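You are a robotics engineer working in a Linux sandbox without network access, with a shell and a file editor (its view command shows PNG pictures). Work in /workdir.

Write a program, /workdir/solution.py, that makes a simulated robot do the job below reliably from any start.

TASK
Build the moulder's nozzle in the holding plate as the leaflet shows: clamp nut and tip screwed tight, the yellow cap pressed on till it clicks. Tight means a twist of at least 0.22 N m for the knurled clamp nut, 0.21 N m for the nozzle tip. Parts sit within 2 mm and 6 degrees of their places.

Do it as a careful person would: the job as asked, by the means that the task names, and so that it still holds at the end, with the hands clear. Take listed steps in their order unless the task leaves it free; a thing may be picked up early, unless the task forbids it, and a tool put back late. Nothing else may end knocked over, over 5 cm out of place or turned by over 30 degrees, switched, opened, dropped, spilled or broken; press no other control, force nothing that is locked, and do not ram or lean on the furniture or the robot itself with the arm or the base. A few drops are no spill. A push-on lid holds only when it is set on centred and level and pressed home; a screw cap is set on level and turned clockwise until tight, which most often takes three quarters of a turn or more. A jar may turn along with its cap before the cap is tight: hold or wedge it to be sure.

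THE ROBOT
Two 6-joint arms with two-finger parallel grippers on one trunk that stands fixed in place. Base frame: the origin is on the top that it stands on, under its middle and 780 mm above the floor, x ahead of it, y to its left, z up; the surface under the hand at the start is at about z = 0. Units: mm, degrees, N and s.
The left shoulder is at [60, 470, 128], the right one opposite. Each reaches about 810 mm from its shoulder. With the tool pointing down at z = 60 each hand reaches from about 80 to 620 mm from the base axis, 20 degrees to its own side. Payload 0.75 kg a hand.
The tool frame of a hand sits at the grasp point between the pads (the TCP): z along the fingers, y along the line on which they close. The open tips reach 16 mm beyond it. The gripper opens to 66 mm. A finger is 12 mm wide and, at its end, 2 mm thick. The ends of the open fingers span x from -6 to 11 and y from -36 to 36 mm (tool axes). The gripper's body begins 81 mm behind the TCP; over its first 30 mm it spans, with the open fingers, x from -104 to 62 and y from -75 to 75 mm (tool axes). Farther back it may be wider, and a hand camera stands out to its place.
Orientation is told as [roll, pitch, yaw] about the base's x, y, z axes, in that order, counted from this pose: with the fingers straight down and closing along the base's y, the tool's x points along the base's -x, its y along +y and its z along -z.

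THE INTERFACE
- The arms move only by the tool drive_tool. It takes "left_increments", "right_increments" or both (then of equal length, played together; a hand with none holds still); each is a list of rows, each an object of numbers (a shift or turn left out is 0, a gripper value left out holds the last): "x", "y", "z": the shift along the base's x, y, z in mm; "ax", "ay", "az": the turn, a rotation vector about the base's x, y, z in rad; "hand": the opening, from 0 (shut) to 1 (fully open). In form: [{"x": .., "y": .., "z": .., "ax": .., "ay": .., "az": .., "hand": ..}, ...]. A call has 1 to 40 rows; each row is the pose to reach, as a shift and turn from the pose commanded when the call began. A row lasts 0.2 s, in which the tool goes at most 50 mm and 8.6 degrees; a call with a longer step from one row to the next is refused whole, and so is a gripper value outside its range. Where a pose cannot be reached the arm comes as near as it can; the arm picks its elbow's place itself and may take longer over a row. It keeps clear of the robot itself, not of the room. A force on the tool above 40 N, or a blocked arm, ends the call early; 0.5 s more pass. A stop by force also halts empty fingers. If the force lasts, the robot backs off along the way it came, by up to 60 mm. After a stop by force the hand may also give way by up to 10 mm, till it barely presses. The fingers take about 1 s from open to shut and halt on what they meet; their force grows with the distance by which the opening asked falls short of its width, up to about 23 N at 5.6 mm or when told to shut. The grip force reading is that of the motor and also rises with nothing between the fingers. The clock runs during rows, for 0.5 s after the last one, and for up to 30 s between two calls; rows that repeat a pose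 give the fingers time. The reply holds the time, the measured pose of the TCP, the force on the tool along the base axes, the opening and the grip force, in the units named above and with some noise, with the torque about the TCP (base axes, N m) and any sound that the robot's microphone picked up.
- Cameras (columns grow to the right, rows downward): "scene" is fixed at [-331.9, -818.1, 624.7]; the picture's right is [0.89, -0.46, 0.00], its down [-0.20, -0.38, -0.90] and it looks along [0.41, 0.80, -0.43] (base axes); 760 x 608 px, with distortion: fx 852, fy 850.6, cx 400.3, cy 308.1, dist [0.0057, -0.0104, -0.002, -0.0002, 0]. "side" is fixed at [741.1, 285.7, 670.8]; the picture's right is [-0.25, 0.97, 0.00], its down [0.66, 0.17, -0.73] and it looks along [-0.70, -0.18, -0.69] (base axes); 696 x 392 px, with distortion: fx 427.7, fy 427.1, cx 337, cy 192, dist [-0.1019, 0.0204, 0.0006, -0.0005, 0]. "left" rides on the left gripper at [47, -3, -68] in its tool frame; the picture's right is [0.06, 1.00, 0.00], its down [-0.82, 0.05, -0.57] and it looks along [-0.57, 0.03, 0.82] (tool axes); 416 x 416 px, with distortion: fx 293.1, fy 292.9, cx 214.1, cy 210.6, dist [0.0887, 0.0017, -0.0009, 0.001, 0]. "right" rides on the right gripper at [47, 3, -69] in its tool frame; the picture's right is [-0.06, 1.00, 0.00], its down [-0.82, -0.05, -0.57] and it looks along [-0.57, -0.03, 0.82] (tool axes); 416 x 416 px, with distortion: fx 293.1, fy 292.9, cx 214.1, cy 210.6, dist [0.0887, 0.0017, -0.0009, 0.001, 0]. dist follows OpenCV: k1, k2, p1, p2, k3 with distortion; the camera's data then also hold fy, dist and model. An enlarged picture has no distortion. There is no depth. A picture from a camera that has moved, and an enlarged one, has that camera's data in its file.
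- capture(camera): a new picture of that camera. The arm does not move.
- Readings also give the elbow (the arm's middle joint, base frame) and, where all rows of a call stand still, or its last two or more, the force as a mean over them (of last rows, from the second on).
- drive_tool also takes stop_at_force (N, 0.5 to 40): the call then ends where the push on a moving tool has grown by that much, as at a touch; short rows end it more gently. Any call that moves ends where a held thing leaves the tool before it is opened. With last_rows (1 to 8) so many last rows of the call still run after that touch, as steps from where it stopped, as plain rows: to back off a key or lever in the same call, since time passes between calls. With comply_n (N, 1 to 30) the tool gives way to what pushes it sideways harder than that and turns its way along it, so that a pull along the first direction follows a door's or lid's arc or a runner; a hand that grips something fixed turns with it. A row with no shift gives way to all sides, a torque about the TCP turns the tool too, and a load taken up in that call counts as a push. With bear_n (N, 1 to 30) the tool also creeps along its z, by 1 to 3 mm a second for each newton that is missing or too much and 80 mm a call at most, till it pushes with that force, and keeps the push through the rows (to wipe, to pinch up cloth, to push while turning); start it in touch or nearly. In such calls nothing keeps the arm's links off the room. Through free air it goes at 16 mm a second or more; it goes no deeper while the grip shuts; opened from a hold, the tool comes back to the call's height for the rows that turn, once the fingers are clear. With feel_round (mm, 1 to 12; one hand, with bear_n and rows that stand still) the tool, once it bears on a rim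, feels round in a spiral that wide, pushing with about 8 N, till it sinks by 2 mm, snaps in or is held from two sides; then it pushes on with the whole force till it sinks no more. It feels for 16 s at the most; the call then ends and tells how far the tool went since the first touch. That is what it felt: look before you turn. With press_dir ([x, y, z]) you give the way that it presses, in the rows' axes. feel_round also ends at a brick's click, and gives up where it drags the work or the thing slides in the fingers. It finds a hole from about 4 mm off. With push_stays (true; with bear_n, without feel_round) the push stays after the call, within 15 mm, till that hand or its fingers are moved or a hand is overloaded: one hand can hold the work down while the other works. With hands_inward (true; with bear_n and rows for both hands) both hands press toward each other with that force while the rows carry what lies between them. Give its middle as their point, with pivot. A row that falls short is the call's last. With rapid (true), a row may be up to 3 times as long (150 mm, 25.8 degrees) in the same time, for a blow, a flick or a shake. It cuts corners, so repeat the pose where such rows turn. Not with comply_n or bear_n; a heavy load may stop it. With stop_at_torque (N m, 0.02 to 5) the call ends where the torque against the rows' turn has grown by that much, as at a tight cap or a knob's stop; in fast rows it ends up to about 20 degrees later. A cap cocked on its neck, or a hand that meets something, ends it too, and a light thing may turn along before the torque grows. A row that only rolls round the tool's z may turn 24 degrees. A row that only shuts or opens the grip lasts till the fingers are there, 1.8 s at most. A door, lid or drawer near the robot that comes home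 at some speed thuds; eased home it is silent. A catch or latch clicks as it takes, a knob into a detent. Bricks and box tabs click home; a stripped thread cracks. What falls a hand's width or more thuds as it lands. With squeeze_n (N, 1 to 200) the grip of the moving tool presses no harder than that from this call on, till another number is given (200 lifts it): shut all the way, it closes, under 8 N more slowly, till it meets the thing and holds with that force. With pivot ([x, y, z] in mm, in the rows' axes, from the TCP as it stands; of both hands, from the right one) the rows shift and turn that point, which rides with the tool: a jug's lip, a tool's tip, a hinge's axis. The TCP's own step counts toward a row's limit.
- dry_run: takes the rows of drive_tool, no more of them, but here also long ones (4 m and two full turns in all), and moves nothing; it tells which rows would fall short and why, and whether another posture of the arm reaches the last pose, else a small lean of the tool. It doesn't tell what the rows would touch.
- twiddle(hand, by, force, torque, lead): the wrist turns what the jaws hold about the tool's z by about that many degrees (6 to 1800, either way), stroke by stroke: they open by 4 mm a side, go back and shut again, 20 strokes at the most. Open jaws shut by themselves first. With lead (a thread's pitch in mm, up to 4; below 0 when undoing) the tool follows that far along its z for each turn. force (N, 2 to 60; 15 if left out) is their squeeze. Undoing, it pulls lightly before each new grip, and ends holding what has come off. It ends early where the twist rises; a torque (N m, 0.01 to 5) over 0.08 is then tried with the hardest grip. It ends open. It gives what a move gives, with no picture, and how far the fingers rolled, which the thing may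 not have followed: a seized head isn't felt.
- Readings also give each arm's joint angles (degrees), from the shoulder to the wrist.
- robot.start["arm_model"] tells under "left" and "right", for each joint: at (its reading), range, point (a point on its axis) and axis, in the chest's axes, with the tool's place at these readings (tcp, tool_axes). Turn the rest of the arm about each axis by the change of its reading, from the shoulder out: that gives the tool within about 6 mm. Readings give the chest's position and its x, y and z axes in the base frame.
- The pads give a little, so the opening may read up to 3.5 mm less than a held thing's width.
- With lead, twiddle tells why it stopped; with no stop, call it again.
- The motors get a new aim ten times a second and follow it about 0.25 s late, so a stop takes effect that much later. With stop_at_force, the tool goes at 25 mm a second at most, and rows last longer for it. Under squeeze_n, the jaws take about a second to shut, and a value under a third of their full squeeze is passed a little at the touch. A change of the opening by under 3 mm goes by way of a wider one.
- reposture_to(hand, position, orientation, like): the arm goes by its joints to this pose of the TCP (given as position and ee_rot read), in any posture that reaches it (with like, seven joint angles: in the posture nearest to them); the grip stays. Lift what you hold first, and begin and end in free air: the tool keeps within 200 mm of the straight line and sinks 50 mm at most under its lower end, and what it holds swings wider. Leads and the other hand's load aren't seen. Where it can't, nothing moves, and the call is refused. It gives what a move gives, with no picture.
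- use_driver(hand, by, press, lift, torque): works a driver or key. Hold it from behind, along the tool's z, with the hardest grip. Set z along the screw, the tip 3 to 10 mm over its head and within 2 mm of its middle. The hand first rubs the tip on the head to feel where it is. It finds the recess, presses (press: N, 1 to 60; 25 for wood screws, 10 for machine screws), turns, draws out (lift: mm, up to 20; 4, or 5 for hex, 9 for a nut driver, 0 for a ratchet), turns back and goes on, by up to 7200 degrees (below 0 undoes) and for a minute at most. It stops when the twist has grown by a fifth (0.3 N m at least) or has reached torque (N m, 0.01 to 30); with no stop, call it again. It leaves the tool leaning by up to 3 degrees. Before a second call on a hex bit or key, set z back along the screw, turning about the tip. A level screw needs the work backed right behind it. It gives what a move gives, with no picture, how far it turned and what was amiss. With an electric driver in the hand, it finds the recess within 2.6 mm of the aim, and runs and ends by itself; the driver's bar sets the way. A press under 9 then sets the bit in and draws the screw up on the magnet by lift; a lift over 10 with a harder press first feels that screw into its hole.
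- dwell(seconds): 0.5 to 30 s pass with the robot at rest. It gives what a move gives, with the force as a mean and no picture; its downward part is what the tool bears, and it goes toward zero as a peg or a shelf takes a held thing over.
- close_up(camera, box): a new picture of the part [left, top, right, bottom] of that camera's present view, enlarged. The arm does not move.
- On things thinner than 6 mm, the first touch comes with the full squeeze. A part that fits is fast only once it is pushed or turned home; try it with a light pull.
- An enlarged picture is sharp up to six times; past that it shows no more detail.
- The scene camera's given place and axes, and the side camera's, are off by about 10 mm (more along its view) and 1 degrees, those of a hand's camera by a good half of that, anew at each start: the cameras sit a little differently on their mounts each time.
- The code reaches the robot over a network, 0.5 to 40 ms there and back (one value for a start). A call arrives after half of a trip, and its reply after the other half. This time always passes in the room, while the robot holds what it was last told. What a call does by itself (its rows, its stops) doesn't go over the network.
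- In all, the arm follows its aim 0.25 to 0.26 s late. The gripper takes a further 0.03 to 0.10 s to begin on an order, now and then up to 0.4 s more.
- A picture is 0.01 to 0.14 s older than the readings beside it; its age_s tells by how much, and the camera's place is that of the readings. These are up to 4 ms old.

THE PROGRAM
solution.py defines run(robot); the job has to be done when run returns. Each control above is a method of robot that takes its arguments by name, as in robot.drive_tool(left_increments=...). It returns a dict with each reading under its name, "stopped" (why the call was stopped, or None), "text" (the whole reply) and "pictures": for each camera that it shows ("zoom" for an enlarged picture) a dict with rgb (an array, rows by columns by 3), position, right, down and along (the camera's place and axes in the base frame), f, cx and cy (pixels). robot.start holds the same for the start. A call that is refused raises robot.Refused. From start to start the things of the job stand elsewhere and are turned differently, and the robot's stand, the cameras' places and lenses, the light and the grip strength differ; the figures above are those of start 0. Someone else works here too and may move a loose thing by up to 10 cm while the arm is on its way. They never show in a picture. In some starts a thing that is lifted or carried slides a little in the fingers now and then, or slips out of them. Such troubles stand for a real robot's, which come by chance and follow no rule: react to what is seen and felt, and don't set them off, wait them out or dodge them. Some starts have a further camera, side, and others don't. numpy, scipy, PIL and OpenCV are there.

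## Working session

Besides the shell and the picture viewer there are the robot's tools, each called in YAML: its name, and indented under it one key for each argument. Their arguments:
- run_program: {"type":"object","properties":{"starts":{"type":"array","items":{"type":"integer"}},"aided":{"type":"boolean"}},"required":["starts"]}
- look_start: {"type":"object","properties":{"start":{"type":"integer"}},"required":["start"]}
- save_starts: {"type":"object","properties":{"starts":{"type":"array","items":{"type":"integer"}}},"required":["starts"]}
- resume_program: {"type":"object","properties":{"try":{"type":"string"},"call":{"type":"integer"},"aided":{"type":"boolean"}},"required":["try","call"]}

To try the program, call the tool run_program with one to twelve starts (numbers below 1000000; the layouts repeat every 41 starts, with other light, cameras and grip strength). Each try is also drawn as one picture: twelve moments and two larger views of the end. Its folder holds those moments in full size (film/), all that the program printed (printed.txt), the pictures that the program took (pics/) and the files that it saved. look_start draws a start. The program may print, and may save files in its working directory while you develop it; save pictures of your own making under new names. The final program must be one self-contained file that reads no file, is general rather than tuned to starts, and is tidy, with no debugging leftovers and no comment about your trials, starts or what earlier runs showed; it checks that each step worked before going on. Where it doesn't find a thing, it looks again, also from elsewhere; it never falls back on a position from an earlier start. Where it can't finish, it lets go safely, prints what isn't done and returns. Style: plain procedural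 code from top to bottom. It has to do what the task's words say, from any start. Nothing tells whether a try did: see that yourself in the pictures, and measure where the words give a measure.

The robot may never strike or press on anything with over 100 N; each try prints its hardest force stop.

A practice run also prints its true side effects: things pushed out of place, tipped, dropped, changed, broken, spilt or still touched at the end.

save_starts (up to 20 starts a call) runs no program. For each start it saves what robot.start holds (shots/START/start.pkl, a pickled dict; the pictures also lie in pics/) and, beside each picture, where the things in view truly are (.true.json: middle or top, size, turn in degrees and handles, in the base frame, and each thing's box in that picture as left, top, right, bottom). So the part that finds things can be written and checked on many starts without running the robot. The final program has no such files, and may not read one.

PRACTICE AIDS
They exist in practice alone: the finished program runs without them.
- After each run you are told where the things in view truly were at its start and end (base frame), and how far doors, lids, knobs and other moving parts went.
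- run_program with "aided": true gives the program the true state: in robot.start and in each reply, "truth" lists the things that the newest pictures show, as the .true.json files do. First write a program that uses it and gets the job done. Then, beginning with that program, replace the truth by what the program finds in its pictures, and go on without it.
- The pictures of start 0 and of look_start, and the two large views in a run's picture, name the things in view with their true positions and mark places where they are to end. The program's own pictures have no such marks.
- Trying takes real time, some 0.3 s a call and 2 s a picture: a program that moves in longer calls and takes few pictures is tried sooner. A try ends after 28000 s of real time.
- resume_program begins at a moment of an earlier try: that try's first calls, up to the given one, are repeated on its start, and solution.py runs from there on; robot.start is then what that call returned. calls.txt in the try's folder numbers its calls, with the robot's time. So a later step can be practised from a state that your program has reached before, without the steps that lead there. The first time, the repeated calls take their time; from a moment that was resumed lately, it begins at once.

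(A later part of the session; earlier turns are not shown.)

```bash
cd /workdir; cat src/40_finding.py src/55_looking.py
```

```text
# ---------------------------------------------------------------- finding things

CELL = 3.0
POSSIBLE, LIKELY, SURE = 0.12, 0.25, 0.33
MAT_COLOUR = np.array([0.58, 0.77, 1.04])
# Bounds on log(red / green), log(blue / green) and log(green), with the colours balanced on the mats.
COLOURS = {
    "steel": [((-0.11, -0.09, -1.6), (0.07, 0.15, 9)), ((-0.11, -0.09, -0.6), (0.07, 0.15, 9))],
    "black": [((-0.14, -0.09, -9), (0.07, 0.18, -0.25))],
    "white": [((-0.08, -0.13, -0.3), (0.08, 0.08, 9)), ((-0.08, -0.13, 0.2), (0.08, -0.01, 9))],
    "brass": [((0.08, -1.1, -9), (0.33, -0.38, 9)), ((0.08, -0.85, -9), (0.3, -0.42, 9))],
    "yellow": [((0.05, -9, -9), (0.4, -0.7, 9)), ((0.05, -9, -9), (0.4, -0.88, 9))],
    "green": [((-9, -9, -9), (-0.3, -0.12, 9))],
    "copper": [((0.25, -0.4, -9), (9, 0.1, 9)), ((0.35, -0.9, -9), (9, 0.1, 9))],
}


def find_bench(job, views):
    """Find the two blue mats, lay out the furniture by them, and balance each camera's colours on them."""
    points, votes = map_points(MAT_TOP), np.zeros(MAP_SHAPE, np.float32)
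    for view in views:
        rgb, shown = top_view(view, points)
        votes += shown * (is_blue(rgb) - 0.5)
    corner = np.array([-20, -304, 4])
    pattern = depth_in(MATS.pieces, np.indices((258, 608, 1)).transpose(1, 2, 3, 0)[:, :, 0] + corner) > 0
    at = cv2.minMaxLoc(cv2.matchTemplate(np.sign(votes), np.float32(pattern - 0.5), cv2.TM_CCORR))[3]
    guess = np.r_[MAP_CORNER + at[::-1] - corner[:2], 0], np.eye(3)
    pose, share = fit(MATS, guess, views, (3, 3, 0, 0, 0, 1), tolerance=0.6, crowd=100, rounds=8)
    job.mats = new_thing(MATS, pose)
    job.fixed = [new_thing(FURNITURE, pose), new_thing(LEAFLET, chain(pose, (219 * X, turn(Y * 29.7 * DEG)))),
                 new_thing(TRUNK, (0 * Z, np.eye(3))), new_thing(MAST, (80 * Z, turn(-Y * 22 * DEG)))]
    for arm in job.arms:
        job.fixed.append(new_thing(ARM_BASE, (arm.shoulder * [1, 1, 0], np.eye(3))))
        blue = np.concatenate([view.rgb[is_blue(view.rgb)] for view in views if view.arm is arm])
        arm.balance = MAT_COLOUR / (np.median(blue, 0) + 3)
    return share > 0.3


def standing(job, *without):
    """All that is known to stand on the bench."""
    return [thing for thing in job.fixed + job.built + job.loose if all(thing is not other for other in without)]


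def ground(job, points):
    """The height of the bench or the mat under points."""
    return MAT_TOP * (depth_in(MATS.pieces, to_local(job.mats.pose, points) * [1, 1, 0] + 4 * Z) > 0)


def colour_mask(view, colour):
    """From 0 to 1 for each pixel: how well it has a colour."""
    r, g, b = np.moveaxis(np.log((cv2.GaussianBlur(view.rgb, (0, 0), 0.8) + 3.0) * view.arm.balance), -1, 0)
    hues = np.dstack([r - g, b - g, g])
    return np.mean([np.all((hues > low) & (hues < high), -1) for low, high in COLOURS[colour]], 0).astype(np.float32)


def colour_volume(views, colour, top, others):
    """For each cell of the space over the bench, the share of views in which it has a colour that no other thing explains."""
    total = np.zeros((int(top / CELL), int(MAP_SHAPE[0] / CELL), int(MAP_SHAPE[1] / CELL), 2), np.float32)
    for view in views:
        steep = -sight_lines(view, np.indices(view.rgb.shape[:2]).T) @ view.pose[1][2]
        mask = colour_mask(view, colour)
        unexplained = past(view, [to_world(thing.pose, piece.edges[:, :3]) for thing in others for piece in thing.kind.pieces])
        weight = np.float32(past_fingers(view, 2.0) * np.clip(steep - 0.5, 0, 1) * np.maximum(unexplained, 0.5 - 0.46 * (mask > 0)))
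        layers = np.dstack([mask * weight, weight])
        lens = np.array([[view.f, 0, view.centre[0]], [0, view.f, view.centre[1]], [0, 0, 1]]) @ view.pose[1].T
        for k in range(min(len(total), int(view.pose[0][2] / CELL) - 10)):
            warp = lens @ np.c_[CELL * Y, CELL * X, np.r_[MAP_CORNER, k * CELL] - view.pose[0]]
            total[k] += cv2.warpPerspective(layers, warp, total.shape[2:0:-1], flags=cv2.INTER_LINEAR | cv2.WARP_INVERSE_MAP)
    return np.ascontiguousarray(np.moveaxis((total[..., 0] + 0.08) / (total[..., 1] + 0.3), 0, -1))


def likely_poses(kind, views, others, count):
    """Rough poses at which a kind of thing would fill a patch of its colour, the best first."""
    volume = colour_volume(views, kind.colour, 2 * kind.size + 30 if kind is not PLATE else 50, others)
    origin = np.r_[MAP_CORNER, 0]
    blurred = cv2.blur(volume, (int(min(kind.size, 30) / CELL * 3),) * 2)
    cells = np.argwhere((volume > 0.4) & (volume > blurred + 0.1))
    cells = cells[(gaps(others, cells * CELL + origin) > 1) & (cells[:, 1] * CELL + origin[1] < 570)]
    if not len(cells):
        return []

    def worth(places, turns):
        points = np.r_[kind.core, kind.halo] @ turns.transpose(0, 2, 1) + places[:, None]
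        at = np.clip((points - origin) / CELL + 0.5, 0, np.array(volume.shape) - 1).astype(np.int32)
        values, split = volume[at[..., 0], at[..., 1], at[..., 2]], len(kind.core)
        foot = points[:, :split, 2].min(1) - kind.core[:, 2].min()
        return values[:, :split].mean(1) - 0.8 * values[:, split:].mean(1) - np.interp(foot, (-20, -1, 9, 35, 90), (0.6, 0, 0, 0.2, 1))

    odds = (volume - blurred)[tuple(cells.T)].astype(float) ** 3
    seeds = CHANCE.choice(cells, 12000, p=odds / odds.sum()) * CELL + origin
    tilts = CHANCE.choice([0, 0, 0, 20, 40, 70, 90, 90, 110, 180], len(seeds)) * DEG * (kind is not PLATE)
    turns = Rotation.from_euler("zxz", np.c_[CHANCE.uniform(0, 7, len(seeds)), tilts, CHANCE.uniform(0, 7, len(seeds))]).as_matrix()
    places = seeds - np.einsum("nij,nj->ni", turns, CHANCE.choice(kind.core, len(seeds)))
    scores, found = worth(places, turns), []
    middles = places + turns @ kind.middle
    for _ in range(3 * count):
        best = scores.argmax()
        middle, axes = middles[best], turns[best]
        for scale in np.geomspace(1, 0.25, 8):
            steps = np.r_[np.zeros((1, 6)), CHANCE.normal(0, scale, (200, 6))]
            tried = Rotation.from_rotvec(steps[:, 3:] * 0.2 * (Z if kind is PLATE else 1)).as_matrix() @ axes
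            values = worth(middle + 4 * steps[:, :3] - tried @ kind.middle, tried)
            middle, axes = middle + 4 * steps[values.argmax(), :3], tried[values.argmax()]
        scores[np.minimum(length(middles - middle), length(middles - middles[best])) < 15] = -9
        found.append((values.max(), middle, axes))
    kept = []
    for value, middle, axes in sorted(found, key=lambda entry: -entry[0]):
        if value > 0.1 and all(length(middle - middle_of(other)) > 14 for other in kept):
            kept.append(new_thing(kind, (middle - axes @ kind.middle, axes)))
    return kept[:count]


def best_views(views, point, others, count=4):
    seeing = [view for view in views if in_sight(view, point + 6 * np.r_[np.eye(3), -np.eye(3)], others).sum() >= 4]
    return sorted(seeing, key=lambda view: length(view.pose[0] - point) / view.f)[:count]


def colour_share(thing, views, others):
    points = to_world(thing.pose, thing.kind.core)
    values = [sample(colour_mask(view, thing.kind.colour), project(view, points))[in_sight(view, points, others)] for view in views]
    return np.concatenate([[0.0], *values]).mean()


def likeness(job, thing, views, tolerance):
    """How much better a thing matches the views where it is than just beside, less what speaks against it."""
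    others = standing(job, thing)
    places = thing.pose[0] + np.r_[[0 * Z], around(4, 0, evenly(12)), around(7, 0, evenly(12))]
    shares = edge_shares(thing.kind, places, np.array([thing.pose[1]] * len(places)), views, others, tolerance)
    points = to_world(thing.pose, thing.kind.edges[:, :3])
    sunk = ground(job, points).min() - points[:, 2].min()
    overlap = np.mean(gaps(others, to_world(thing.pose, thing.kind.core)) < -2)
    doubt = 0.03 * max(sunk - 3.5, 0) + 0.6 * max(overlap - 0.1, 0)
    return (shares[0] - shares[1:].mean()) * min(1.0, colour_share(thing, views, others) + 0.4) - doubt


def make_out(job, thing, views, tolerance):
    """Settle how a roughly placed thing stands or lies. Tells how well it then matches the views."""
    kind, rough, others = thing.kind, thing.pose[1], standing(job, thing)

    def take_best(attitudes, shift, keep):
        tried = [fit(kind, turned_to(thing, axes), views, (shift,) * 3 + (3, 3, 3), others=others, tolerance=0.5 + shift / 4,
                     crowd=60, rounds=2) for axes in attitudes]
        sway = min(6, 150 / kind.size)
        tried = [fit(kind, pose, views, (1.2, 1.2, 1.5, sway, sway, sway if kind.period else 0), pose[1], others, tolerance, 120, 9)
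                 for pose, _ in sorted(tried, key=lambda entry: -entry[1])[:keep]]
        thing.pose = max(tried, key=lambda entry: entry[1])[0]

    directions = [Z] if kind is PLATE else [rough[:, 2], -rough[:, 2], Z]
    if kind.size < 40:
        directions += [-Z, *around(0.34, 0.94, evenly(5)), *around(1, 0, evenly(12 if kind is TIP else 9))]
    take_best([swing(rough[:, 2], direction) @ rough for direction in directions
               if direction[2] >= 0 or kind.name in ONE_WAY_UP], 2.5 + kind.size / 30, 3)
    if kind is CAP:
        take_best([thing.pose[1], upended(thing)[1]], 0.7, 2)
    if kind.period:
        take_best([thing.pose[1] @ turn(Z * spin) for spin in np.arange(0, kind.period - 0.1, 12 * DEG)], 0.7, 2)
    return likeness(job, thing, views, tolerance)


def spot(job, kind, views, count=1):
    """Things of a kind that the views show and that aren't known yet, the surest first."""
    found, others = [], standing(job)
    for thing in likely_poses(kind, views, others, count + 5):
        seeing = best_views(views, middle_of(thing), others)
        rivals = [other for other in found if length(middle_of(other) - middle_of(thing)) < 1.3 * kind.radius]
        if seeing and all(other.share < SURE for other in rivals) and sum(other.share > SURE for other in found) < count:
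            thing.share = make_out(job, thing, seeing, 0.5) - 0.08 / len(seeing)
            found = sorted(found + [thing], key=lambda other: -other.share)
    return [thing for k, thing in enumerate(found) if thing.share > POSSIBLE
            and all(length(middle_of(other) - middle_of(thing)) > kind.size for other in found[:k])]


# ---------------------------------------------------------------- looking

# Places of the hands, with their yaw and pitch in degrees, from which they see the whole bench.
SURVEY = {
    "left": [(300, 230, 220, 0, 25), (150, 300, 220, 0, 30), (130, 150, 220, 0, 30), (170, 40, 200, 0, 25),
             (320, 90, 200, 0, 20), (340, 400, 220, -20, 25), (290, 470, 200, -70, 0), (310, 330, 200, -125, 0),
             (330, 260, 200, -180, 0), (230, 400, 190, -130, 0)],
    "right": [(300, -60, 195, 0, 20), (150, 0, 200, 0, 25), (130, -150, 220, 0, 30), (170, -300, 220, 0, 30),
              (330, -310, 220, 0, 25), (340, -170, 220, 20, 25), (290, -200, 190, 70, 0), (310, -150, 200, 125, 0),
              (300, -120, 200, 180, 0), (230, -40, 190, 130, 0)],
}
PATIENCE = 3600.0  # seconds of working and thinking


def survey(job):
    views = []
    for stops in zip(*(SURVEY[arm.side] for arm in job.arms)):
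        poses = [(np.array(stop[:3], float), hand_axes(stop[3] * DEG, stop[4] * DEG)) for stop in stops]
        follow(job, [(arm, joint_way(arm, arm.q, readings_for(arm, pose))) for arm, pose in zip(job.arms, poses)])
        views += [wide_view(job, arm) for arm in job.arms]
    return views


def look_at(job, point, side, distance, others, radius=8.0, arms=()):
    """Bring a camera to where it sees a point, from near a given side. Returns its arm, or None."""
    if job.reply["t"] + time.process_time() > PATIENCE:
        raise Stuck("it is taking too long")
    options, failures = [], 0
    for arm, k in product(arms or job.arms, range(500)):
        direction = unit(unit(side) + CHANCE.normal(0, k / 900, 3))
        eye = point + direction * (distance + CHANCE.uniform(0, 110))
        axes = hand_axes(CHANCE.uniform(0, 2 * np.pi))
        axes = swing(axes @ arm.mount[1] @ [0, CHANCE.uniform(-0.35, 0.05), 1], -direction) @ axes
        pose = eye - axes @ arm.mount[0], axes
        cost = strain(arm, pose) + 4 * angle_between(direction, side) + length(eye - point) / 100
        if cost < np.inf and axes[2, 2] < -0.4:
            options.append((cost + 0.06 * effort(arm.q, readings_for(arm, pose)), arm, pose, eye))
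    for _, arm, pose, eye in sorted(options, key=lambda option: option[0]):
        line = np.linspace(point + 20 * unit(eye - point), eye, 25)
        if failures < 5 and np.all(gaps(others, line) > np.linspace(radius, 0, 25)) and \
                min(clearances(job, arm, [readings_for(arm, pose)], FULL_OPENING, standing(job))) > 18:
            if go(job, arm, pose):
                if arm.opening < FULL_OPENING - 5 and not arm.holds:
                    set_fingers(job, arm, FULL_OPENING)
                return arm
            failures += 1
    DBG("NO VIEW", point, failures)
    return None


def close_views(job, thing, sides, margin=10.0):
    """Enlarged views of a thing, all by the same camera so that they agree."""
    views, point = [], middle_of(thing)
    for side in sides:
        arm = look_at(job, point, side, 110 + 1.3 * thing.kind.size, standing(job, thing), 4.0, [view.arm for view in views[:1]])
        if arm:
            views.append(close_view(job, arm, point, thing.kind.size + margin))
    return views


def look_around(job, points):
    """Wide views of points from high enough to pass over things that aren't known yet."""
    views, job.unknown = [], [new_thing(UNKNOWN, (0 * Z, np.eye(3)))]
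    for point in points:
        arm = look_at(job, point, Z - 0.2 * X + CHANCE.normal(0, 0.2, 3), 230, job.fixed, 0.0)
        if arm:
            views.append(wide_view(job, arm))
    job.unknown = []
    return views


def inspect(job, thing):
    """Look closely at a loose thing from two sides and settle its pose. Tells how well it matches."""
    axis = thing.pose[1][:, 2]
    side = 1.2 * unit(axis * [1, 1, 0]) if abs(axis[2]) < 0.6 and thing.kind is not BODY else 0.5 * Y
    views = close_views(job, thing, [Z + side, Z - side])
    thing.share = make_out(job, thing, views, 0.25) if views else 0
    DBG("inspect", thing.kind.name, thing.share, middle_of(thing), tilt(thing.pose) / DEG)
    return thing.share


def forget(job, thing):
    job.loose = [other for other in job.loose if other is not thing]
    job.doubtful = [other for other in job.doubtful if other is not thing]


def take_stock(job, views):
    """Strike off the things that the views show to be gone, and look in them for those that are missing."""
    for thing in job.loose:
        seeing = best_views(views, middle_of(thing), standing(job, thing))
        if len(seeing) > 1 and make_out(job, thing, seeing, 0.5) < POSSIBLE:
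            forget(job, thing)
    job.doubtful = []
    for kind in KINDS:
        missing = max(sum(step.kind is kind for step in STEPS), 1) - sum(thing.kind is kind for thing in job.built + job.loose)
        if missing > 0:
            found = spot(job, kind, views, missing)
            job.loose, job.doubtful = job.loose + found[:missing], job.doubtful + found[missing:]


def put_upright(job, thing):
    """Take a thing that seems nearly upright to stand squarely on the bench."""
    if tilt(thing.pose) < min(10, 150 / thing.kind.size + 2) * DEG:
        place, axes = turned_to(thing, swing(thing.pose[1][:, 2], Z) @ thing.pose[1])
        above = place[2] - ground(job, place)
        thing.pose = place - Z * above * (above < 4), axes


def search_near(job, point):
    take_stock(job, look_around(job, point * [1, 1, 0] + around(60, 10, evenly(4))))


def search_all_over(job):
    sweep = [(x, y * way, 10) for x, way in ((220, 1), (80, -1), (-90, 1)) for y in range(-300, 301, 120)]
    take_stock(job, look_around(job, to_world(job.mats.pose, sweep + CHANCE.uniform(-30, 30, 3) * [1, 1, 0])))


def locate(job, kind):
    """A loose thing of a kind. Where one has gone, look around that place; if none is known, look all over the bench."""
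    for search in range(6):
        gone = None
        for thing in sorted((thing for thing in job.loose + job.doubtful if thing.kind is kind),
                            key=lambda thing: tilt(thing.pose) / 4 - thing.share + CHANCE.uniform(0, 0.1 * job.setbacks)):
            likely, place = thing.share > (SURE if kind is ELEMENT else LIKELY), middle_of(thing)
            forget(job, thing)
            job.loose.append(thing)
            if (likely and tilt(thing.pose) < 10 * DEG and not job.setbacks) or \
                    inspect(job, thing) > (0.43 if kind is ELEMENT else SURE) - 0.02 * search:
                put_upright(job, thing)
                return thing
            forget(job, thing)
            if likely:
                gone = place
                break
        if gone is None:
            search_all_over(job)
        else:
            search_near(job, gone)
    raise Stuck(f"the {kind.name} can't be found")
```

```bash
cd /workdir; cat src/60_planning.py src/50_moving.py; cat src/25_fitting.py
```

```text
# ---------------------------------------------------------------- choosing grips and places

PAD = np.array([3.5, 0.0, 12.0])
APPROACH = 36.0
HOVER = 20.0
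POCKET_FLOOR = 20.0
POCKET_PLAY = 3.0 * DEG  # the body turns this far either way in its pocket, and the rings with it
IN_LINE = 2.2 * DEG  # the terminals' spin on the body, which tightening turns back


def new_step(kind, mouth, seat, lead_in):
    """A part's foot enters at mouth and comes to rest at seat, both above the body's foot. Past lead_in it can't catch."""
    return SimpleNamespace(kind=kind, mouth=mouth, seat=seat, lead_in=lead_in)


STEPS = [new_step(BODY, 12, 0, 7), new_step(FILTER, 128, 40, 4.5),
         *(new_step(ELEMENT, 128, 56 + 17.3 * k, 5) for k in range(4)),
         new_step(INSULATOR, 128, 18, 42), new_step(BAND, 128, 27, 42), new_step(BAND, 128, 47, 42),
         new_step(SENSOR, 128, 67, 42), new_step(BAND, 128, 76, 42), new_step(NUT, 128, 102, 22),
         new_step(SEAL, 128, 110, 9), new_step(TIP, 128, 124, 1.5), new_step(CAP, 154, 145.5, 4.5)]


def grip_width(kind):
    return 28.0 if kind is BODY else 2 * kind.radius


def by_its_ends(load):
    return abs(load.pose[1][1, 2]) > 0.7


def seat_pose(job, height, spin=0.0):
    """The pose of a part on the nozzle's axis. At no spin its terminal points away from the robot."""
    return job.nozzle[0] + Z * height, job.nozzle[1] @ turn(Z * spin)


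def way_to_mount(job, arm, load, step):
    """The spin at which a hand can best mount its load, and how far it can lead it in; None if it can't."""
    def hand(spin, depth):
        return chain(seat_pose(job, step.mouth - depth, spin), inverse(load.pose))

    if by_its_ends(load):
        return None
    spins = {BODY.name: evenly(6), BAND.name: [IN_LINE], SENSOR.name: [IN_LINE]}.get(load.kind.name, evenly(18))
    costs = [strain(arm, hand(spin, -HOVER), hand(spin, step.lead_in)) + 0.2 * abs(readings_for(arm, hand(spin, 0))[3::2]).sum()
             for spin in spins]
    depths = np.linspace(step.lead_in + 2.5, min(step.mouth - step.seat, 2.5 * step.lead_in + 7), 12)
    for cost, spin in sorted(zip(costs, spins))[:5]:
        if cost < np.inf:
            way = [readings_for(arm, hand(spin, depth)) for depth in (-HOVER, 0, *depths)]
            free = np.minimum(*clearances(job, arm, way, grip_width(load.kind) + 4, standing(job, job.wanted))) > -0.3
            if free[:3].all():
                return SimpleNamespace(cost=cost, spin=spin, depth=depths[np.cumprod(free).sum() - 3])
    return None


def free_spots(job, kind):
    """Level places with room around them that both arms reach well, the best first."""
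    spots = grid(np.arange(100, 340, 12), np.arange(-130, 130, 12), (0,))
    spots[:, 2] = ground(job, spots)
    rims = spots[:, None] + around(kind.radius + 8, 0, evenly(12))
    level = np.all(ground(job, rims) == spots[:, 2:], 1)
    others = standing(job, job.wanted)
    room = gaps(others, rims + 5 * Z).min(1) + 0.3 * gaps(others, spots[:, None] + around(70, 60, evenly(12))).min(1)
    return spots[np.argsort(0.08 * length(spots - [170, 10, 0]) + CHANCE.normal(0, 1, len(spots)) - room - 100 * level)]


def way_to_set_down(job, arm, load):
    """Where a hand can stand its load up or, failing that, lay it down so that it can be stood up next time."""
    kind, others, options = load.kind, standing(job, job.wanted), []
    for rank, spot in enumerate(free_spots(job, kind)[:40:8]):
        for yaw, lean in product(evenly(12), (0, 90) if kind is BODY else (0, 9, 18, 90, 102)):
            back = -load.pose[1][2] * [1, 1, 0] + 1e-3 * X
            axes = turn(Z * yaw) @ turn(unit(np.cross(back, Z)) * lean * DEG)
            place = spot - axes @ kind.middle
            pose = place + Z * (spot[2] - lowest(kind, (place, axes))), axes
            hand = chain(pose, inverse(load.pose))
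            awkward = 4 + abs(axes[1, 2]) + axes[0, 2] if lean > 45 else lean / 12
            options.append((strain(arm, hand, shifted(hand, APPROACH * Z)) + awkward + 0.2 * rank, pose, hand))
    for cost, pose, hand in sorted((option for option in options if option[0] < np.inf), key=lambda option: option[0]):
        way = [readings_for(arm, shifted(hand, shift)) for shift in (0, HOVER * Z, -APPROACH * hand[1][:, 2])]
        beside, below = clearances(job, arm, way, grip_width(kind) + 14, others, load)
        if beside.min() > 6 and below.min() > -1:
            return SimpleNamespace(cost=cost, pose=pose, hand=hand)
    return None


def possible_grips(job, thing):
    """The ways in which either hand can get at a thing, the easiest first. A small one that lies may be taken by its ends."""
    kind, grips = thing.kind, []
    slope = np.sin(tilt(thing.pose))
    ends = [thing.pose, upended(thing)] if kind.name not in ONE_WAY_UP and slope > 0.7 else [thing.pose]
    spins = evenly(6) + np.pi / 2 if kind is TIP else evenly(24)
    slants = [(lean, 0) for lean in range(-180, 180, 9)] + [(90, -90), (90, 90)] * int(kind.radius < 10 and slope > 0.7)
    for end, (rank, height), spin, (lean, crosswise) in product(ends, enumerate(kind.grips), spins, np.array(slants) * DEG):
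        axes = hand_axes(spin + (heading(end[1][2]) if slope > 0.1 and kind is not TIP else 0), lean) @ turn(Z * crosswise)
        local = (kind.middle if crosswise else Z * height) - axes @ PAD, axes
        pose = chain(end, local)
        terminal = axes[1] if kind.name in TERMINALS else X
        if -pose[1][2, 2] > 0.55 and abs(pose[1][2, 1]) < (0.55 if kind is TIP else 0.4) and abs(terminal[1]) < 0.75:
            for arm in job.arms:
                cost = strain(arm, pose, shifted(pose, -APPROACH * pose[1][:, 2])) + 2.5 * abs(lean) + 3 * abs(crosswise)
                cost += abs(pose[1][2, 1]) + 0.6 * length(terminal - X) + (0.1 * abs(height - 58) * slope if kind is BODY else 0)
                if cost < np.inf:
                    cost += 0.3 * rank + 0.015 * effort(arm.q, readings_for(arm, pose)) + CHANCE.uniform(0, 0.01 + 0.3 * job.setbacks)
                    grips.append(SimpleNamespace(arm=arm, pose=pose, load=new_thing(kind, inverse(local)), cost=cost,
                                                 sort=(arm.side, rank, lean, crosswise, spin if kind.period else 0), room=-9))
    for arm, extra in product(job.arms, (18, 12, 7)):
        own = [grip for grip in grips if grip.arm is arm and grip.room < extra / 2]
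        if own:
            way = [readings_for(arm, shifted(grip.pose, -back * grip.pose[1][:, 2])) for grip in own for back in (0, 16, APPROACH)]
            beside, below = (gap.reshape(-1, 3).min(1) for gap in clearances(job, arm, way, grip_width(kind) + extra, standing(job)))
            for grip, room in zip(own, np.where(below > -0.7, np.minimum(beside, extra / 2), -9)):
                if room > grip.room:
                    grip.room, grip.opening = room, grip_width(kind) + extra
    for grip in grips:
        grip.cost += np.interp(grip.room, (-3, 0, 2, 5, 9), (20, 9, 3, 0.6, 0))
        grip.cost += sum(max(0, 2 - length(place - grip.pose[0]) / 20 - 2 * np.linalg.norm(axes - grip.pose[1]))
                         for place, axes in job.failed_grips)
    return sorted((grip for grip in grips if grip.room > -3), key=lambda grip: grip.cost)


def choose_grip(job, thing, step):
    """The best grip from which a thing can be mounted, or else be set down in a better way."""
    grips = possible_grips(job, thing)
    best, least = None, np.inf
    for onward, detour in ((lambda grip: way_to_mount(job, grip.arm, grip.load, step), 0),
                           (lambda grip: way_to_set_down(job, grip.arm, grip.load), 3)):
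        tried = set()
        for grip in grips:
            if grip.sort not in tried and grip.cost + detour < least and len(tried) < (10 if detour else 120):
                tried.add(grip.sort)
                way = onward(grip)
                if way and grip.cost + way.cost + detour < least:
                    best, least = grip, grip.cost + way.cost + detour
                    best.way = way
    return best


# ---------------------------------------------------------------- moving without touching


def grid(*axes):
    return np.array(list(product(*axes)), float)


FINGER_STATIONS = np.array([0, 3, 6, 10, 14, 19, 25, 32, 40, 50, 62, 75, 90.0])
HAND_POINTS = np.r_[grid((-22, 0, 22), np.linspace(-75, 75, 9), (-85, -105)), grid((36, 58), (-16, 0, 16), (-66, -90)),
                    grid((-104, -80, -56), (-30, 0, 30), (-104,)), grid((-115, -75, -35, 5, 45), (-35, 0, 35), (-125, -160))]
PARKED = {"left": (np.array([300.0, 500, 250]), hand_axes(0)), "right": (np.array([260.0, -470, 250]), hand_axes(0))}


def clearances(job, arm, way, opening, others, load=None):
    """For each set of joint angles, the gap from the arm and its load to the things, and that to the bench."""
    local = np.r_[finger_points(opening, FINGER_STATIONS).reshape(-1, 3), HAND_POINTS]
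    bulk = np.r_[np.tile(0.05 * FINGER_STATIONS, 8), np.full(len(HAND_POINTS), 6.0)]
    if load:
        local = np.r_[local, to_world(load.pose, np.r_[load.kind.edges[::6, :3], load.kind.core[::3]])]
    bulk = np.r_[bulk, np.zeros(len(local) - len(bulk)), np.full(6, 38.0)]
    points = []
    for q in way:
        place, axes = arm_pose(arm, q + arm.errors)
        forearm = around(np.sin(q[1] + q[2]), np.cos(q[1] + q[2]), q[:1])
        points.append(np.r_[to_world((place, axes), local), place - HAND * axes[:, 2] - forearm * np.arange(0, 300, 50)[:, None]])
    points = np.array(points)
    return (gaps(others, points) - bulk).min(1), (np.minimum(points[..., 2], gaps([job.mats, *job.unknown], points)) - bulk).min(1)


def effort(a, b):
    """About how many rows it takes from one set of joint angles to another."""
    return length((a - b) * [12, 12, 9, 6, 6, 6])


def route(job, arm, goal, margin, narrow):
    """Joint angles that lead to a pose, with a margin to what stands on the bench; None if there is no way.

    narrow tells for how many rows at either end the way may stay as close to things as that end is."""
    ends, last = [tool_pose(arm), goal], readings_for(arm, goal)

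    def room(way):
        return np.array(clearances(job, arm, way, arm.opening, standing(job), arm.holds))

    def above(pose, reach):
        shift = unit(Z - CHANCE.uniform(0, narrow) * pose[1][:, 2]) * CHANCE.uniform(20, 220) + CHANCE.normal(0, reach, 3) * [1, 1, 0]
        return np.clip(readings_for(arm, shifted(pose, shift)), JOINT_LOW + 8 * DEG, JOINT_HIGH - 2 * DEG)

    options = [[arm.q, last]]
    for k in range(150):
        options.append([arm.q, *(above(end, k / 2) for end in (ends, ends, ends[:1], ends[1:])[k % 4]), last])
    at_ends = np.minimum(room([arm.q, last]) - 2, margin - 15)
    for stops in sorted(options, key=lambda stops: sum(map(effort, stops, stops[1:])) + len(stops)):
        way = np.concatenate([np.linspace(a, b, int(2.5 * effort(a, b)) + 3) for a, b in zip(stops, stops[1:])])
        from_ends = np.maximum(np.c_[effort(way, arm.q), effort(way, last)] - narrow, 0)
        needed = np.minimum(margin, (at_ends[:, None] + 7 * from_ends).min(2))
        if all(np.all(room(way[k::3]) > needed[:, k::3]) for k in range(3)):
            return [q for a, b in zip(stops, stops[1:]) for q in [a, *joint_way(arm, a, b)]][1:]
    return None


def go(job, arm, pose):
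    """Take a hand to a pose in free air, with the other one out of the way. Tells whether it got there."""
    for other in job.arms:
        if other is not arm and pose is not PARKED[arm.side] and not park(job, other):
            return False
    for _ in range(3):
        way = next(filter(None, (route(job, arm, pose, *care) for care in ((32, 0), (20, 0), (20, 1.5), (20, 3.5)))), None)
        if not way:
            break
        if follow(job, [(arm, way)]) and length(tool_pose(arm)[0] - pose[0]) < 15:
            return True
    return False


def reach(job, arm, pose):
    if not go(job, arm, pose):
        raise Setback("the hand didn't get to its place")


def park(job, arm):
    return length(tool_pose(arm)[0] - PARKED[arm.side][0]) < 30 or go(job, arm, PARKED[arm.side])


def strain(arm, *poses):
    """Nought for poses well within an arm's reach, one at its limit, and endless beyond."""
    room = min(joint_room(arm, pose) for pose in poses)
    return np.inf if room < 0 else max(0.0, 1 - room / (20 * DEG))


# ---------------------------------------------------------------- fitting drawings to pictures

DIRECTIONS = 12


def past(view, clouds):
    """A mask of the pixels that are left free by convex things, each given as a cloud of points."""
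    mask = np.ones(view.rgb.shape[:2], np.uint8)
    for cloud in clouds:
        corners = project(view, cloud[to_local(view.pose, cloud)[:, 2] > 4])
        if len(corners):
            cv2.fillPoly(mask, [cv2.convexHull(corners.astype(np.int32))], 0)
    return mask


def past_fingers(view, margin):
    return past(view, to_world(view.tool, finger_points(view.opening, np.array([-margin, 18, 55, 85]), margin)))


def edge_distances(view):
    """For each direction, how far every pixel is from an edge that runs that way, in quarter pixels."""
    if view.distances is None:
        smooth = cv2.GaussianBlur(np.sqrt(view.rgb.astype(np.float32) + 10), (0, 0), 0.7 if view.f < 400 else 1.3)
        dx, dy = (cv2.Sobel(smooth, cv2.CV_32F, *order) * 100 for order in ((1, 0), (0, 1)))
        channel = (dx ** 2 + dy ** 2).argmax(-1)[..., None]
        dx, dy = (np.take_along_axis(d, channel, -1)[..., 0] for d in (dx, dy))
        grain = np.percentile(np.hypot(dx, dy), 35) + 3
        edges = cv2.Canny(dx.astype(np.int16), dy.astype(np.int16), 2.5 * grain, 4 * grain, L2gradient=True) > 0
        runs = np.arctan2(dx, -dy)
        maps = [cv2.distanceTransform(np.uint8(~(edges & (abs(wrap(runs - angle, np.pi)) < 17 * DEG))), cv2.DIST_L2, 5)
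                for angle in evenly(DIRECTIONS) / 2]
        view.distances = np.uint8(np.minimum(maps, 63) * 4)
    return view.distances


def in_sight(view, points, things):
    """Which points lie in the picture and are hidden neither by the fingers nor by the things."""
    pixels = project(view, points)
    seen = in_frame(view, pixels) & (sample(view.free, pixels) > 0)
    lines = unit(view.pose[0] - points)
    for thing in things:
        near = seen & (length(np.cross(middle_of(thing) - points, lines)) < thing.kind.size)
        if near.any():
            steps = np.r_[np.arange(0.8, 25, 1.5), np.arange(26, 150, 6)] if thing.kind.colour else np.arange(12, 200, 16)
            rays = to_local(thing.pose, points[near])[:, None] + (lines[near] @ thing.pose[1])[:, None] * steps[:, None]
            seen[near] = depth_in(thing.kind.pieces, rays).max(1) < 0.08
    return seen


def seen_edges(view, kind, pose, others):
    """The points of a thing's edges that a view shows, in the thing's frame, and their directions in the picture."""
    edges = outline(kind, to_local(pose, view.pose[0]))
    edges = edges[in_sight(view, to_world(pose, edges[:, :3]), [new_thing(kind, pose), *others])]
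    run = project(view, to_world(pose, edges[:, :3] + 0.1 * edges[:, 3:])) - project(view, to_world(pose, edges[:, :3]))
    return edges[:, :3], np.round(heading(run.T) / np.pi * DIRECTIONS).astype(int) % DIRECTIONS


def edge_shares(kind, places, turns, views, others, tolerance):
    """For poses close to the first, the share of a drawing that lies on edges of the right direction in the views."""
    total, count = np.zeros(len(places)), 0
    for view in views:
        points, directions = seen_edges(view, kind, (places[0], turns[0]), others)
        if len(points):
            points = points @ turns.transpose(0, 2, 1) + places[:, None]
            pixel = length(points[0].mean(0) - view.pose[0]) / view.f
            worth = 1 / (1 + (np.arange(256, dtype=np.float32) / 4 / max(tolerance / pixel, 1.0)) ** 2)
            at = np.clip(project(view, points) + 0.5, 0, len(view.rgb) - 1).astype(np.int32)
            total += worth[edge_distances(view)[directions, at[..., 1], at[..., 0]]].sum(1)
            count += len(directions)
    return total / max(count, 30)


def fit(kind, pose, views, spread, axes=np.eye(3), others=(), tolerance=0.15, crowd=300, rounds=14):
    """The pose near a given one at which a drawing best matches the views, and the share of it that does.

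    spread tells how far it may shift along and turn about the given axes, in mm and degrees."""
    spread = np.array(spread) * [1, 1, 1, DEG, DEG, DEG]
    mean, scatter = np.zeros(6), np.eye(6)
    for k, leeway in enumerate(np.geomspace(max(0.3 * spread[:3].max(), tolerance), tolerance / 2, rounds)):
        trials = np.r_[[mean], CHANCE.multivariate_normal(mean, scatter, crowd * (3 if k == 0 else 1))]
        turns = Rotation.from_rotvec((trials * spread)[:, 3:] @ axes.T).as_matrix() @ pose[1]
        places = to_world(pose, kind.middle) + (trials * spread)[:, :3] @ axes.T - turns @ kind.middle
        shares = edge_shares(kind, places, turns, views, others, max(leeway, tolerance))
        order = np.argsort(0.002 * (trials ** 2).sum(1) - shares)[:crowd // 10]
        steps = trials[order] - mean
        mean, scatter = trials[order].mean(0), 0.8 * steps.T @ steps / len(steps) + 0.1 * scatter
    return (places[order[0]], turns[order[0]]), shares[order[0]]


def find_terminal(thing, views, others=()):
    """Turn a ring's drawing to where the views show its terminal. Tells whether they show it plainly."""
    terminal, others = TERMINALS[thing.kind.name], [new_thing(HOOPS[thing.kind.name], thing.pose), *others]
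    spins = wrap((np.arange(0, 360, 15)[:, None] + np.r_[0:15, -15:0] / 2).ravel() * DEG)
    turns = thing.pose[1] @ Rotation.from_rotvec(np.outer(spins, Z)).as_matrix()
    shares = np.concatenate([edge_shares(terminal.kind, *chain((thing.pose[0], sector), terminal.pose), views, others, 0.45)
                             for sector in np.split(turns, 24)]) - 0.12 * np.minimum(abs(spins), 0.5)
    best = shares.argmax()
    plain = shares[best] > shares[abs(wrap(spins - spins[best])) > 7 * DEG].max() + 0.08
    if plain:
        axes = fit(thing.kind, (thing.pose[0], turns[best]), views, (0.8, 0.8, 0.5, 0, 0, 2.5), turns[best], others[1:])[0][1]
        thing.pose = thing.pose[0], axes
    return plain
```

```bash
cd /workdir; cat src/10_arm.py; cat dev/g6.py; cat dev/lg.sh
```

```text
"""Build the moulder's mixing nozzle in its holding plate, as the leaflet shows.

The arms first calibrate themselves from their own pictures of the bench. Each part is then found
by fitting its drawing to the pictures, set upright if need be, fitted, and checked.
Lengths are in mm and angles in radians, unless a name says otherwise. A pose is (place, axes).
"""
import time
from itertools import combinations, product
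from types import SimpleNamespace

import cv2
import numpy as np
from scipy.optimize import least_squares
from scipy.spatial.distance import cdist
from scipy.spatial.transform import Rotation

DEG = np.pi / 180
X, Y, Z = np.eye(3)
DOWN = np.diag([-1.0, 1.0, -1.0])
CHANCE = np.random.default_rng(0)


class Setback(Exception):
    """A step didn't work, but may be tried again."""


class Lost(Setback):
    """A part isn't where it should be."""


class Stuck(Exception):
    """The job can't go on."""


# ---------------------------------------------------------------- geometry


def unit(v):
    return v / (np.linalg.norm(v, axis=-1, keepdims=True) + 1e-12)


def length(v):
    return np.linalg.norm(v, axis=-1)


def turn(vector):
    """The rotation matrix of a rotation vector."""
    return cv2.Rodrigues(np.asarray(vector, float))[0]


def turn_between(axes_from, axes_to):
    return Rotation.from_matrix(axes_to @ axes_from.T).as_rotvec()


def angle_between(a, b):
    return np.arccos(np.clip(unit(a) @ unit(b), -1, 1))


def swing(a, b):
    """The smallest rotation that takes direction a to direction b."""
    return turn(unit(np.cross(a, b) + 1e-9 * X) * angle_between(a, b))


def wrap(angle, period=2 * np.pi):
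    return (angle + period / 2) % period - period / 2


def heading(v):
    return np.arctan2(v[1], v[0])


def chain(a, b):
    """Pose b, given in the frame a, as seen from outside."""
    return a[0] + a[1] @ b[0], a[1] @ b[1]


def inverse(pose):
    return -pose[0] @ pose[1], pose[1].T


def shifted(pose, shift):
    return pose[0] + shift, pose[1]


def to_world(pose, points):
    return points @ pose[1].T + pose[0]


def to_local(pose, points):
    return (points - pose[0]) @ pose[1]


def tilt(pose):
    return angle_between(pose[1][:, 2], Z)


def hand_axes(yaw, pitch=0.0):
    """Fingers down; a positive pitch turns the hand camera toward the vertical."""
    return turn(Z * yaw) @ turn(Y * pitch) @ DOWN


# ---------------------------------------------------------------- the arms

UPPER_ARM, FOREARM, HAND, ELBOW_BEND = 305.85, 300.0, 199.7, 11.227 * DEG
JOINT_LOW = np.array([-170, -100, 30, -115, 20, -168]) * DEG
JOINT_HIGH = np.array([170, 68, 165, 115, 123, 168]) * DEG
FULL_OPENING = 66.0
FINGER_REACH = 16.0
GRIPPER_BODY = (-104, -75, -111), (62, 75, -81)
SHOULDER_RADIUS = 72.0


def finger_points(opening, back, margin=0.0):
    """For each finger, points on its four edges at given distances back from its tip, in the tool's frame."""
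    xs = -1.7 - margin - np.interp(back, (0, 18, 70), (0, 3.2, 24)), 8.5 + margin + np.interp(back, (0, 18, 70), (0, 6.3, 18))
    ys = opening / 2 - margin + np.interp(back, (18, 90), (0, 9)), opening / 2 + 2 + margin + 0.3 * back
    finger = np.concatenate([np.c_[x, y, FINGER_REACH - back] for x, y in product(xs, ys)])
    return np.array([finger, finger * [1, -1, 1]])


def arm_pose(arm, q):
    """The tool's pose at the given joint angles."""
    waist = turn(Z * q[0])
    forearm = waist @ turn(Y * (q[1] + q[2]))
    axes = forearm @ turn(Z * q[3]) @ turn(Y * q[4]) @ turn(Z * q[5])
    elbow = arm.shoulder + waist @ turn(Y * (q[1] + ELBOW_BEND))[:, 2] * UPPER_ARM
    return elbow + forearm[:, 2] * FOREARM + axes[:, 2] * HAND, axes


def arm_joints(arm, pose, least_bend=0.0):
    """The joint angles of a pose; the elbow comes out at its least bend if the pose is too far."""
    wrist = pose[0] - pose[1][:, 2] * HAND - arm.shoulder
    bend = np.arccos(np.clip((wrist @ wrist - UPPER_ARM ** 2 - FOREARM ** 2) / (2 * UPPER_ARM * FOREARM), -1, np.cos(least_bend)))
    lean = np.arctan2(length(wrist[:2]), wrist[2])
    lean -= np.arctan2(FOREARM * np.sin(bend), UPPER_ARM + FOREARM * np.cos(bend))
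    m = (turn(Z * heading(wrist)) @ turn(Y * (lean + bend))).T @ pose[1]
    return np.array([heading(wrist), lean - ELBOW_BEND, bend + ELBOW_BEND, heading(m[:, 2]),
                     np.arccos(np.clip(m[2, 2], -1, 1)), np.arctan2(m[2, 1], -m[2, 0])])


def levers(q):
    """How far out the wrist is from the shoulder and from the elbow, in metres."""
    fore = FOREARM * np.sin(q[1] + q[2])
    return np.array([UPPER_ARM * np.sin(q[1] + ELBOW_BEND) + fore, fore]) / 1000


def tool_pose(arm):
    """Where the tool truly is: each joint has an error beyond its reading."""
    return arm_pose(arm, arm.q + arm.errors)


def readings_for(arm, pose):
    return arm_joints(arm, pose, 12 * DEG) - arm.errors


def joint_room(arm, pose):
    """How far the nearest joint is from its limit, or the gripper from the shoulder at a degree to the mm."""
    q, shoulder = readings_for(arm, pose), to_local(pose, arm.shoulder)
    gap = length(shoulder - np.clip(shoulder, *GRIPPER_BODY)) - SHOULDER_RADIUS
    return min((q - JOINT_LOW).min(), (JOINT_HIGH - q).min(), gap * DEG)


def friction(q):
    """By how much each moving joint trails its command."""
    return np.array([0.19, 0.05 + 1.6 * abs(levers(q)[0]), 0.4, 0.19, 0.23, 0.18]) * DEG


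def command_for(arm, aim):
    """The commanded pose from which an arm sags to the given joint angles."""
    return arm_pose(arm, aim - np.r_[0, levers(aim) * [2.6, 1.0], 0, 0, 0] * DEG)


def take_readings(job, reply):
    job.reply = reply
    job.heard += str(reply.get("heard", ""))
    for arm in job.arms:
        axes = Rotation.from_euler("xyz", reply[arm.side + "_ee_rot"], degrees=True).as_matrix() @ DOWN
        arm.q = arm_joints(arm, (np.array(reply[arm.side + "_position"]), axes))
        arm.opening = reply[arm.side + "_grip_width"]
        arm.twist = reply[arm.side + "_torque"][2]


def rows_through(arm, aims, pace):
    """Rows that lead the command through the given joint angles, in steps that the robot accepts."""
    rows, last = [], arm.aim
    for aim in aims:
        a, b = command_for(arm, last), command_for(arm, aim)
        count = int(max(length(b[0] - a[0]) / 46, length(turn_between(a[1], b[1])) / (8.2 * DEG)) / pace) + 1
        rows += [last + (aim - last) * (k + 1) / count for k in range(count)]
        last = aim
    return rows


def play(job, aims, opening=None, **options):
    """Send each arm's command through its list of joint angles. Tells whether the rows ran to their end."""
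    plans = [(arm, rows_through(arm, way, 2.5 if options.get("rapid") else 1)) for arm, way in aims]
    count = max(len(rows) for _, rows in plans)
    for first in range(0, count, 40):
        call = {}
        for arm, rows in plans:
            start = command_for(arm, arm.aim)
            call[arm.side + "_increments"] = []
            for k in range(first, min(first + 40, count)):
                arm.aim = rows[min(k, len(rows) - 1)]
                place, axes = command_for(arm, arm.aim)
                step = np.r_[place - start[0], turn_between(start[1], axes)].round(5)
                row = dict(zip(("x", "y", "z", "ax", "ay", "az"), step.tolist()))
                if opening is not None and k == count - 1:
                    row["hand"] = float(np.clip(opening / FULL_OPENING, 0, 1))
                call[arm.side + "_increments"].append(row)
        take_readings(job, job.robot.drive_tool(**call, **options))
        stopped = job.reply["stopped"] or "out of reach" in job.reply["text"]
        for arm, _ in plans:
            if stopped or "bear_n" in options:
                arm.aim = arm.q
            if arm.holds and arm.opening < 8:
                job.last_seen, arm.holds = tool_pose(arm)[0], None
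                raise Lost("it slipped out of the fingers")
        if stopped:
            return False
    return True


def lead(arm, way):
    """Commands that run ahead of a way of joint angles by the joints' friction, and the last direction of each."""
    aims, reached, direction = [], arm.q.copy(), np.zeros(6)
    for q in way:
        moving = abs(q - reached) > 0.02 * DEG
        direction = np.where(moving, np.sign(q - reached), direction)
        reached = np.where(moving, q, reached)
        aims.append(q + direction * friction(q))
    return aims, direction


def reckon_command(arm, directions):
    """In free air, each joint's command is within its friction, and at the edge of it if the joint has just moved."""
    band = friction(arm.q)
    arm.aim = np.where(directions != 0, arm.q + directions * band, np.clip(arm.aim, arm.q - band, arm.q + band))


def follow(job, ways, touching=False):
    """Move arms along ways of joint angles. Tells whether nothing stopped them."""
    led = [(arm, arm.q, *lead(arm, way)) for arm, way in ways]
    done = play(job, [(arm, aims + aims[-1:]) for arm, _, aims, _ in led])
    if done and not touching:
        for arm, before, _, direction in led:
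            reckon_command(arm, direction * ((arm.q - before) * direction > 0.12 * DEG))
    return done


def straight_way(arm, a, b, pace):
    """Joint angles along the straight line between two poses, pace mm apart."""
    rotation = turn_between(a[1], b[1])
    count = int(max(length(b[0] - a[0]) / pace, length(rotation) / (7 * DEG))) + 1
    return [readings_for(arm, (a[0] + (b[0] - a[0]) * s, turn(rotation * s) @ a[1]))
            for s in np.arange(1, count + 1) / count]


def joint_way(arm, a, b):
    """Joint angles from a to b, easing in and out."""
    middle = arm_pose(arm, (a + b) / 2)
    ends = [arm_pose(arm, a), arm_pose(arm, b)]
    far = sum(length(end[0] - middle[0]) for end in ends)
    round_by = sum(length(turn_between(end[1], middle[1])) for end in ends)
    count = int(max(far / 38, round_by / (7.2 * DEG))) + 2
    steps = np.r_[0.5, np.ones(count - 2), 0.5]
    return [a + (b - a) * s for s in np.cumsum(steps) / steps.sum()]


def glide(job, arm, pose, pace=12.0, touching=False):
    return follow(job, [(arm, straight_way(arm, tool_pose(arm), pose, pace))], touching)


def back_off(job, arm, pose):
    """Glide out of a touch; after a press, the command may lie deeper than it is thought to."""
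    for _ in range(4):
        glide(job, arm, pose, 8)
        if length(tool_pose(arm)[0] - pose[0]) < 8:
            break


def settle(job, arm, pose, away, within=(0.8, 2.0), point=Z * 10, tries=7):
    """Bring a point of the tool to its place, within so much across and along the way in.

    The joints stick and jump on small moves, so the hand backs away and comes in again with a better aim."""
    way = straight_way(arm, shifted(pose, away), pose, 3.5)
    first = readings_for(arm, shifted(pose, away))
    direction = np.clip((way[-1] - first) / (0.5 * DEG), -1, 1)
    ahead = direction * friction(first)
    aims = np.array([first - ahead] + [q + ahead for q in way + way[-1:]])
    for k in range(tries + 1):
        miss = to_world(pose, point) - to_world(tool_pose(arm), point)
        if length(np.cross(miss, unit(away))) < within[0] + 0.06 * k and abs(miss @ unit(away)) < within[1] + 0.1 * k:
            reckon_command(arm, np.round(0.6 * direction) * (k > 0))
            return True
        if k:
            aims += 0.5 * (readings_for(arm, shifted(pose, miss)) - way[-1]) + 0.2 * (way[-1] - arm.q)
        if k == tries or not play(job, [(arm, aims)]):
            return False


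def set_fingers(job, arm, opening, lean=0.0, **options):
    """Open or shut a hand. Its command goes slack meanwhile, but for a share of what it leans against the friction."""
    aim = arm.q + lean * (arm.aim - arm.q)
    return play(job, [(arm, [aim, aim])], opening=opening, **options)


def roll(job, arm, angle, sink=0.0, **options):
    """Turn the wrist clockwise, as seen from behind the hand."""
    last = arm_joints(arm, shifted(arm_pose(arm, arm.aim), -sink * Z)) + np.eye(6)[5] * angle
    count = int(abs(angle) / (20 * DEG if options.get("rapid") else 8.1 * DEG)) + 2
    return play(job, [(arm, np.linspace(arm.aim, last, count + 1)[1:])], **options)


def press_down(job, arm, force, rows=6):
    play(job, [(arm, [arm.aim] * rows)], bear_n=force, press_dir=[0, 0, -1])


def new_arm(start, side):
    seen = start["pictures"][side]
    axes = Rotation.from_euler("xyz", start[side + "_ee_rot"], degrees=True).as_matrix() @ DOWN
    mount = chain(inverse((np.array(start[side + "_position"]), axes)), camera_pose(seen))
    shoulder = np.array(start["chest position"]) + start["arm_model"][side]["point"][1]
    return SimpleNamespace(side=side, shoulder=shoulder, errors=np.zeros(6), mount=mount, given_mount=mount, lens=seen,
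                           holds=None)


from dv import *
import os
VERB[0]=0
out=[]
runs=[tuple(os.path.basename(d).split('_start')) for d in sorted(glob.glob('/workdir/runs/028_start*')+glob.glob('/workdir/runs/030_start*'))]
for r,s in runs[int(sys.argv[1])::2]:
    if s in('60','74','75'): continue
    for c,cur,l in entries(r,s,r'\] seat'):
        if cur not in INSIDE: continue
        job=ck(r,s,c); v=replay_view(r,s,c,job); k=len(job.built)-1
        sight_nozzle(job,[v],seat_pose(job,128)[0]); job.built=job.built[:2]
        sc=[]
        for j in (k-1,k,k+1):
            if j<1 or j>5: sc.append(np.nan); continue
            st=STEPS[j]; p=max((fit(st.kind,seat_pose(job,st.seat),[v],(.5,.5,.7,.5,.5,0),others=standing(job),crowd=100,rounds=8) for _ in range(1)),key=lambda e:e[1])[0]
            sc.append(likeness(job,new_thing(st.kind,p),[v],.2))
        d=v.pose[0]-seat_pose(job,STEPS[k].seat+18)[0]
        out.append((k,round(angle_between(d,Z)/DEG,1),round(length(d)),*np.round(sc,2),int(s),c))
pickle.dump(out,open(f'/tmp/o{sys.argv[1]}.pkl','wb'))
#!/bin/bash
# lg.sh run start from to [pattern]
sed 's/  */ /g; s/\[ /[/g; s/ \]/]/g' /workdir/runs/$1_start$2/log.txt | awk -v a=$3 -v b=$4 '{if($1 ~ /^\[[0-9]+$/) n=substr($1,2)+0; if(n>=a && n<=b) print}' | grep -E "${5:-.}" | sed -E 's/([0-9]\.[0-9])[0-9]+([] ])/\1\2/3g' | cut -c1-${6:-150}
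```

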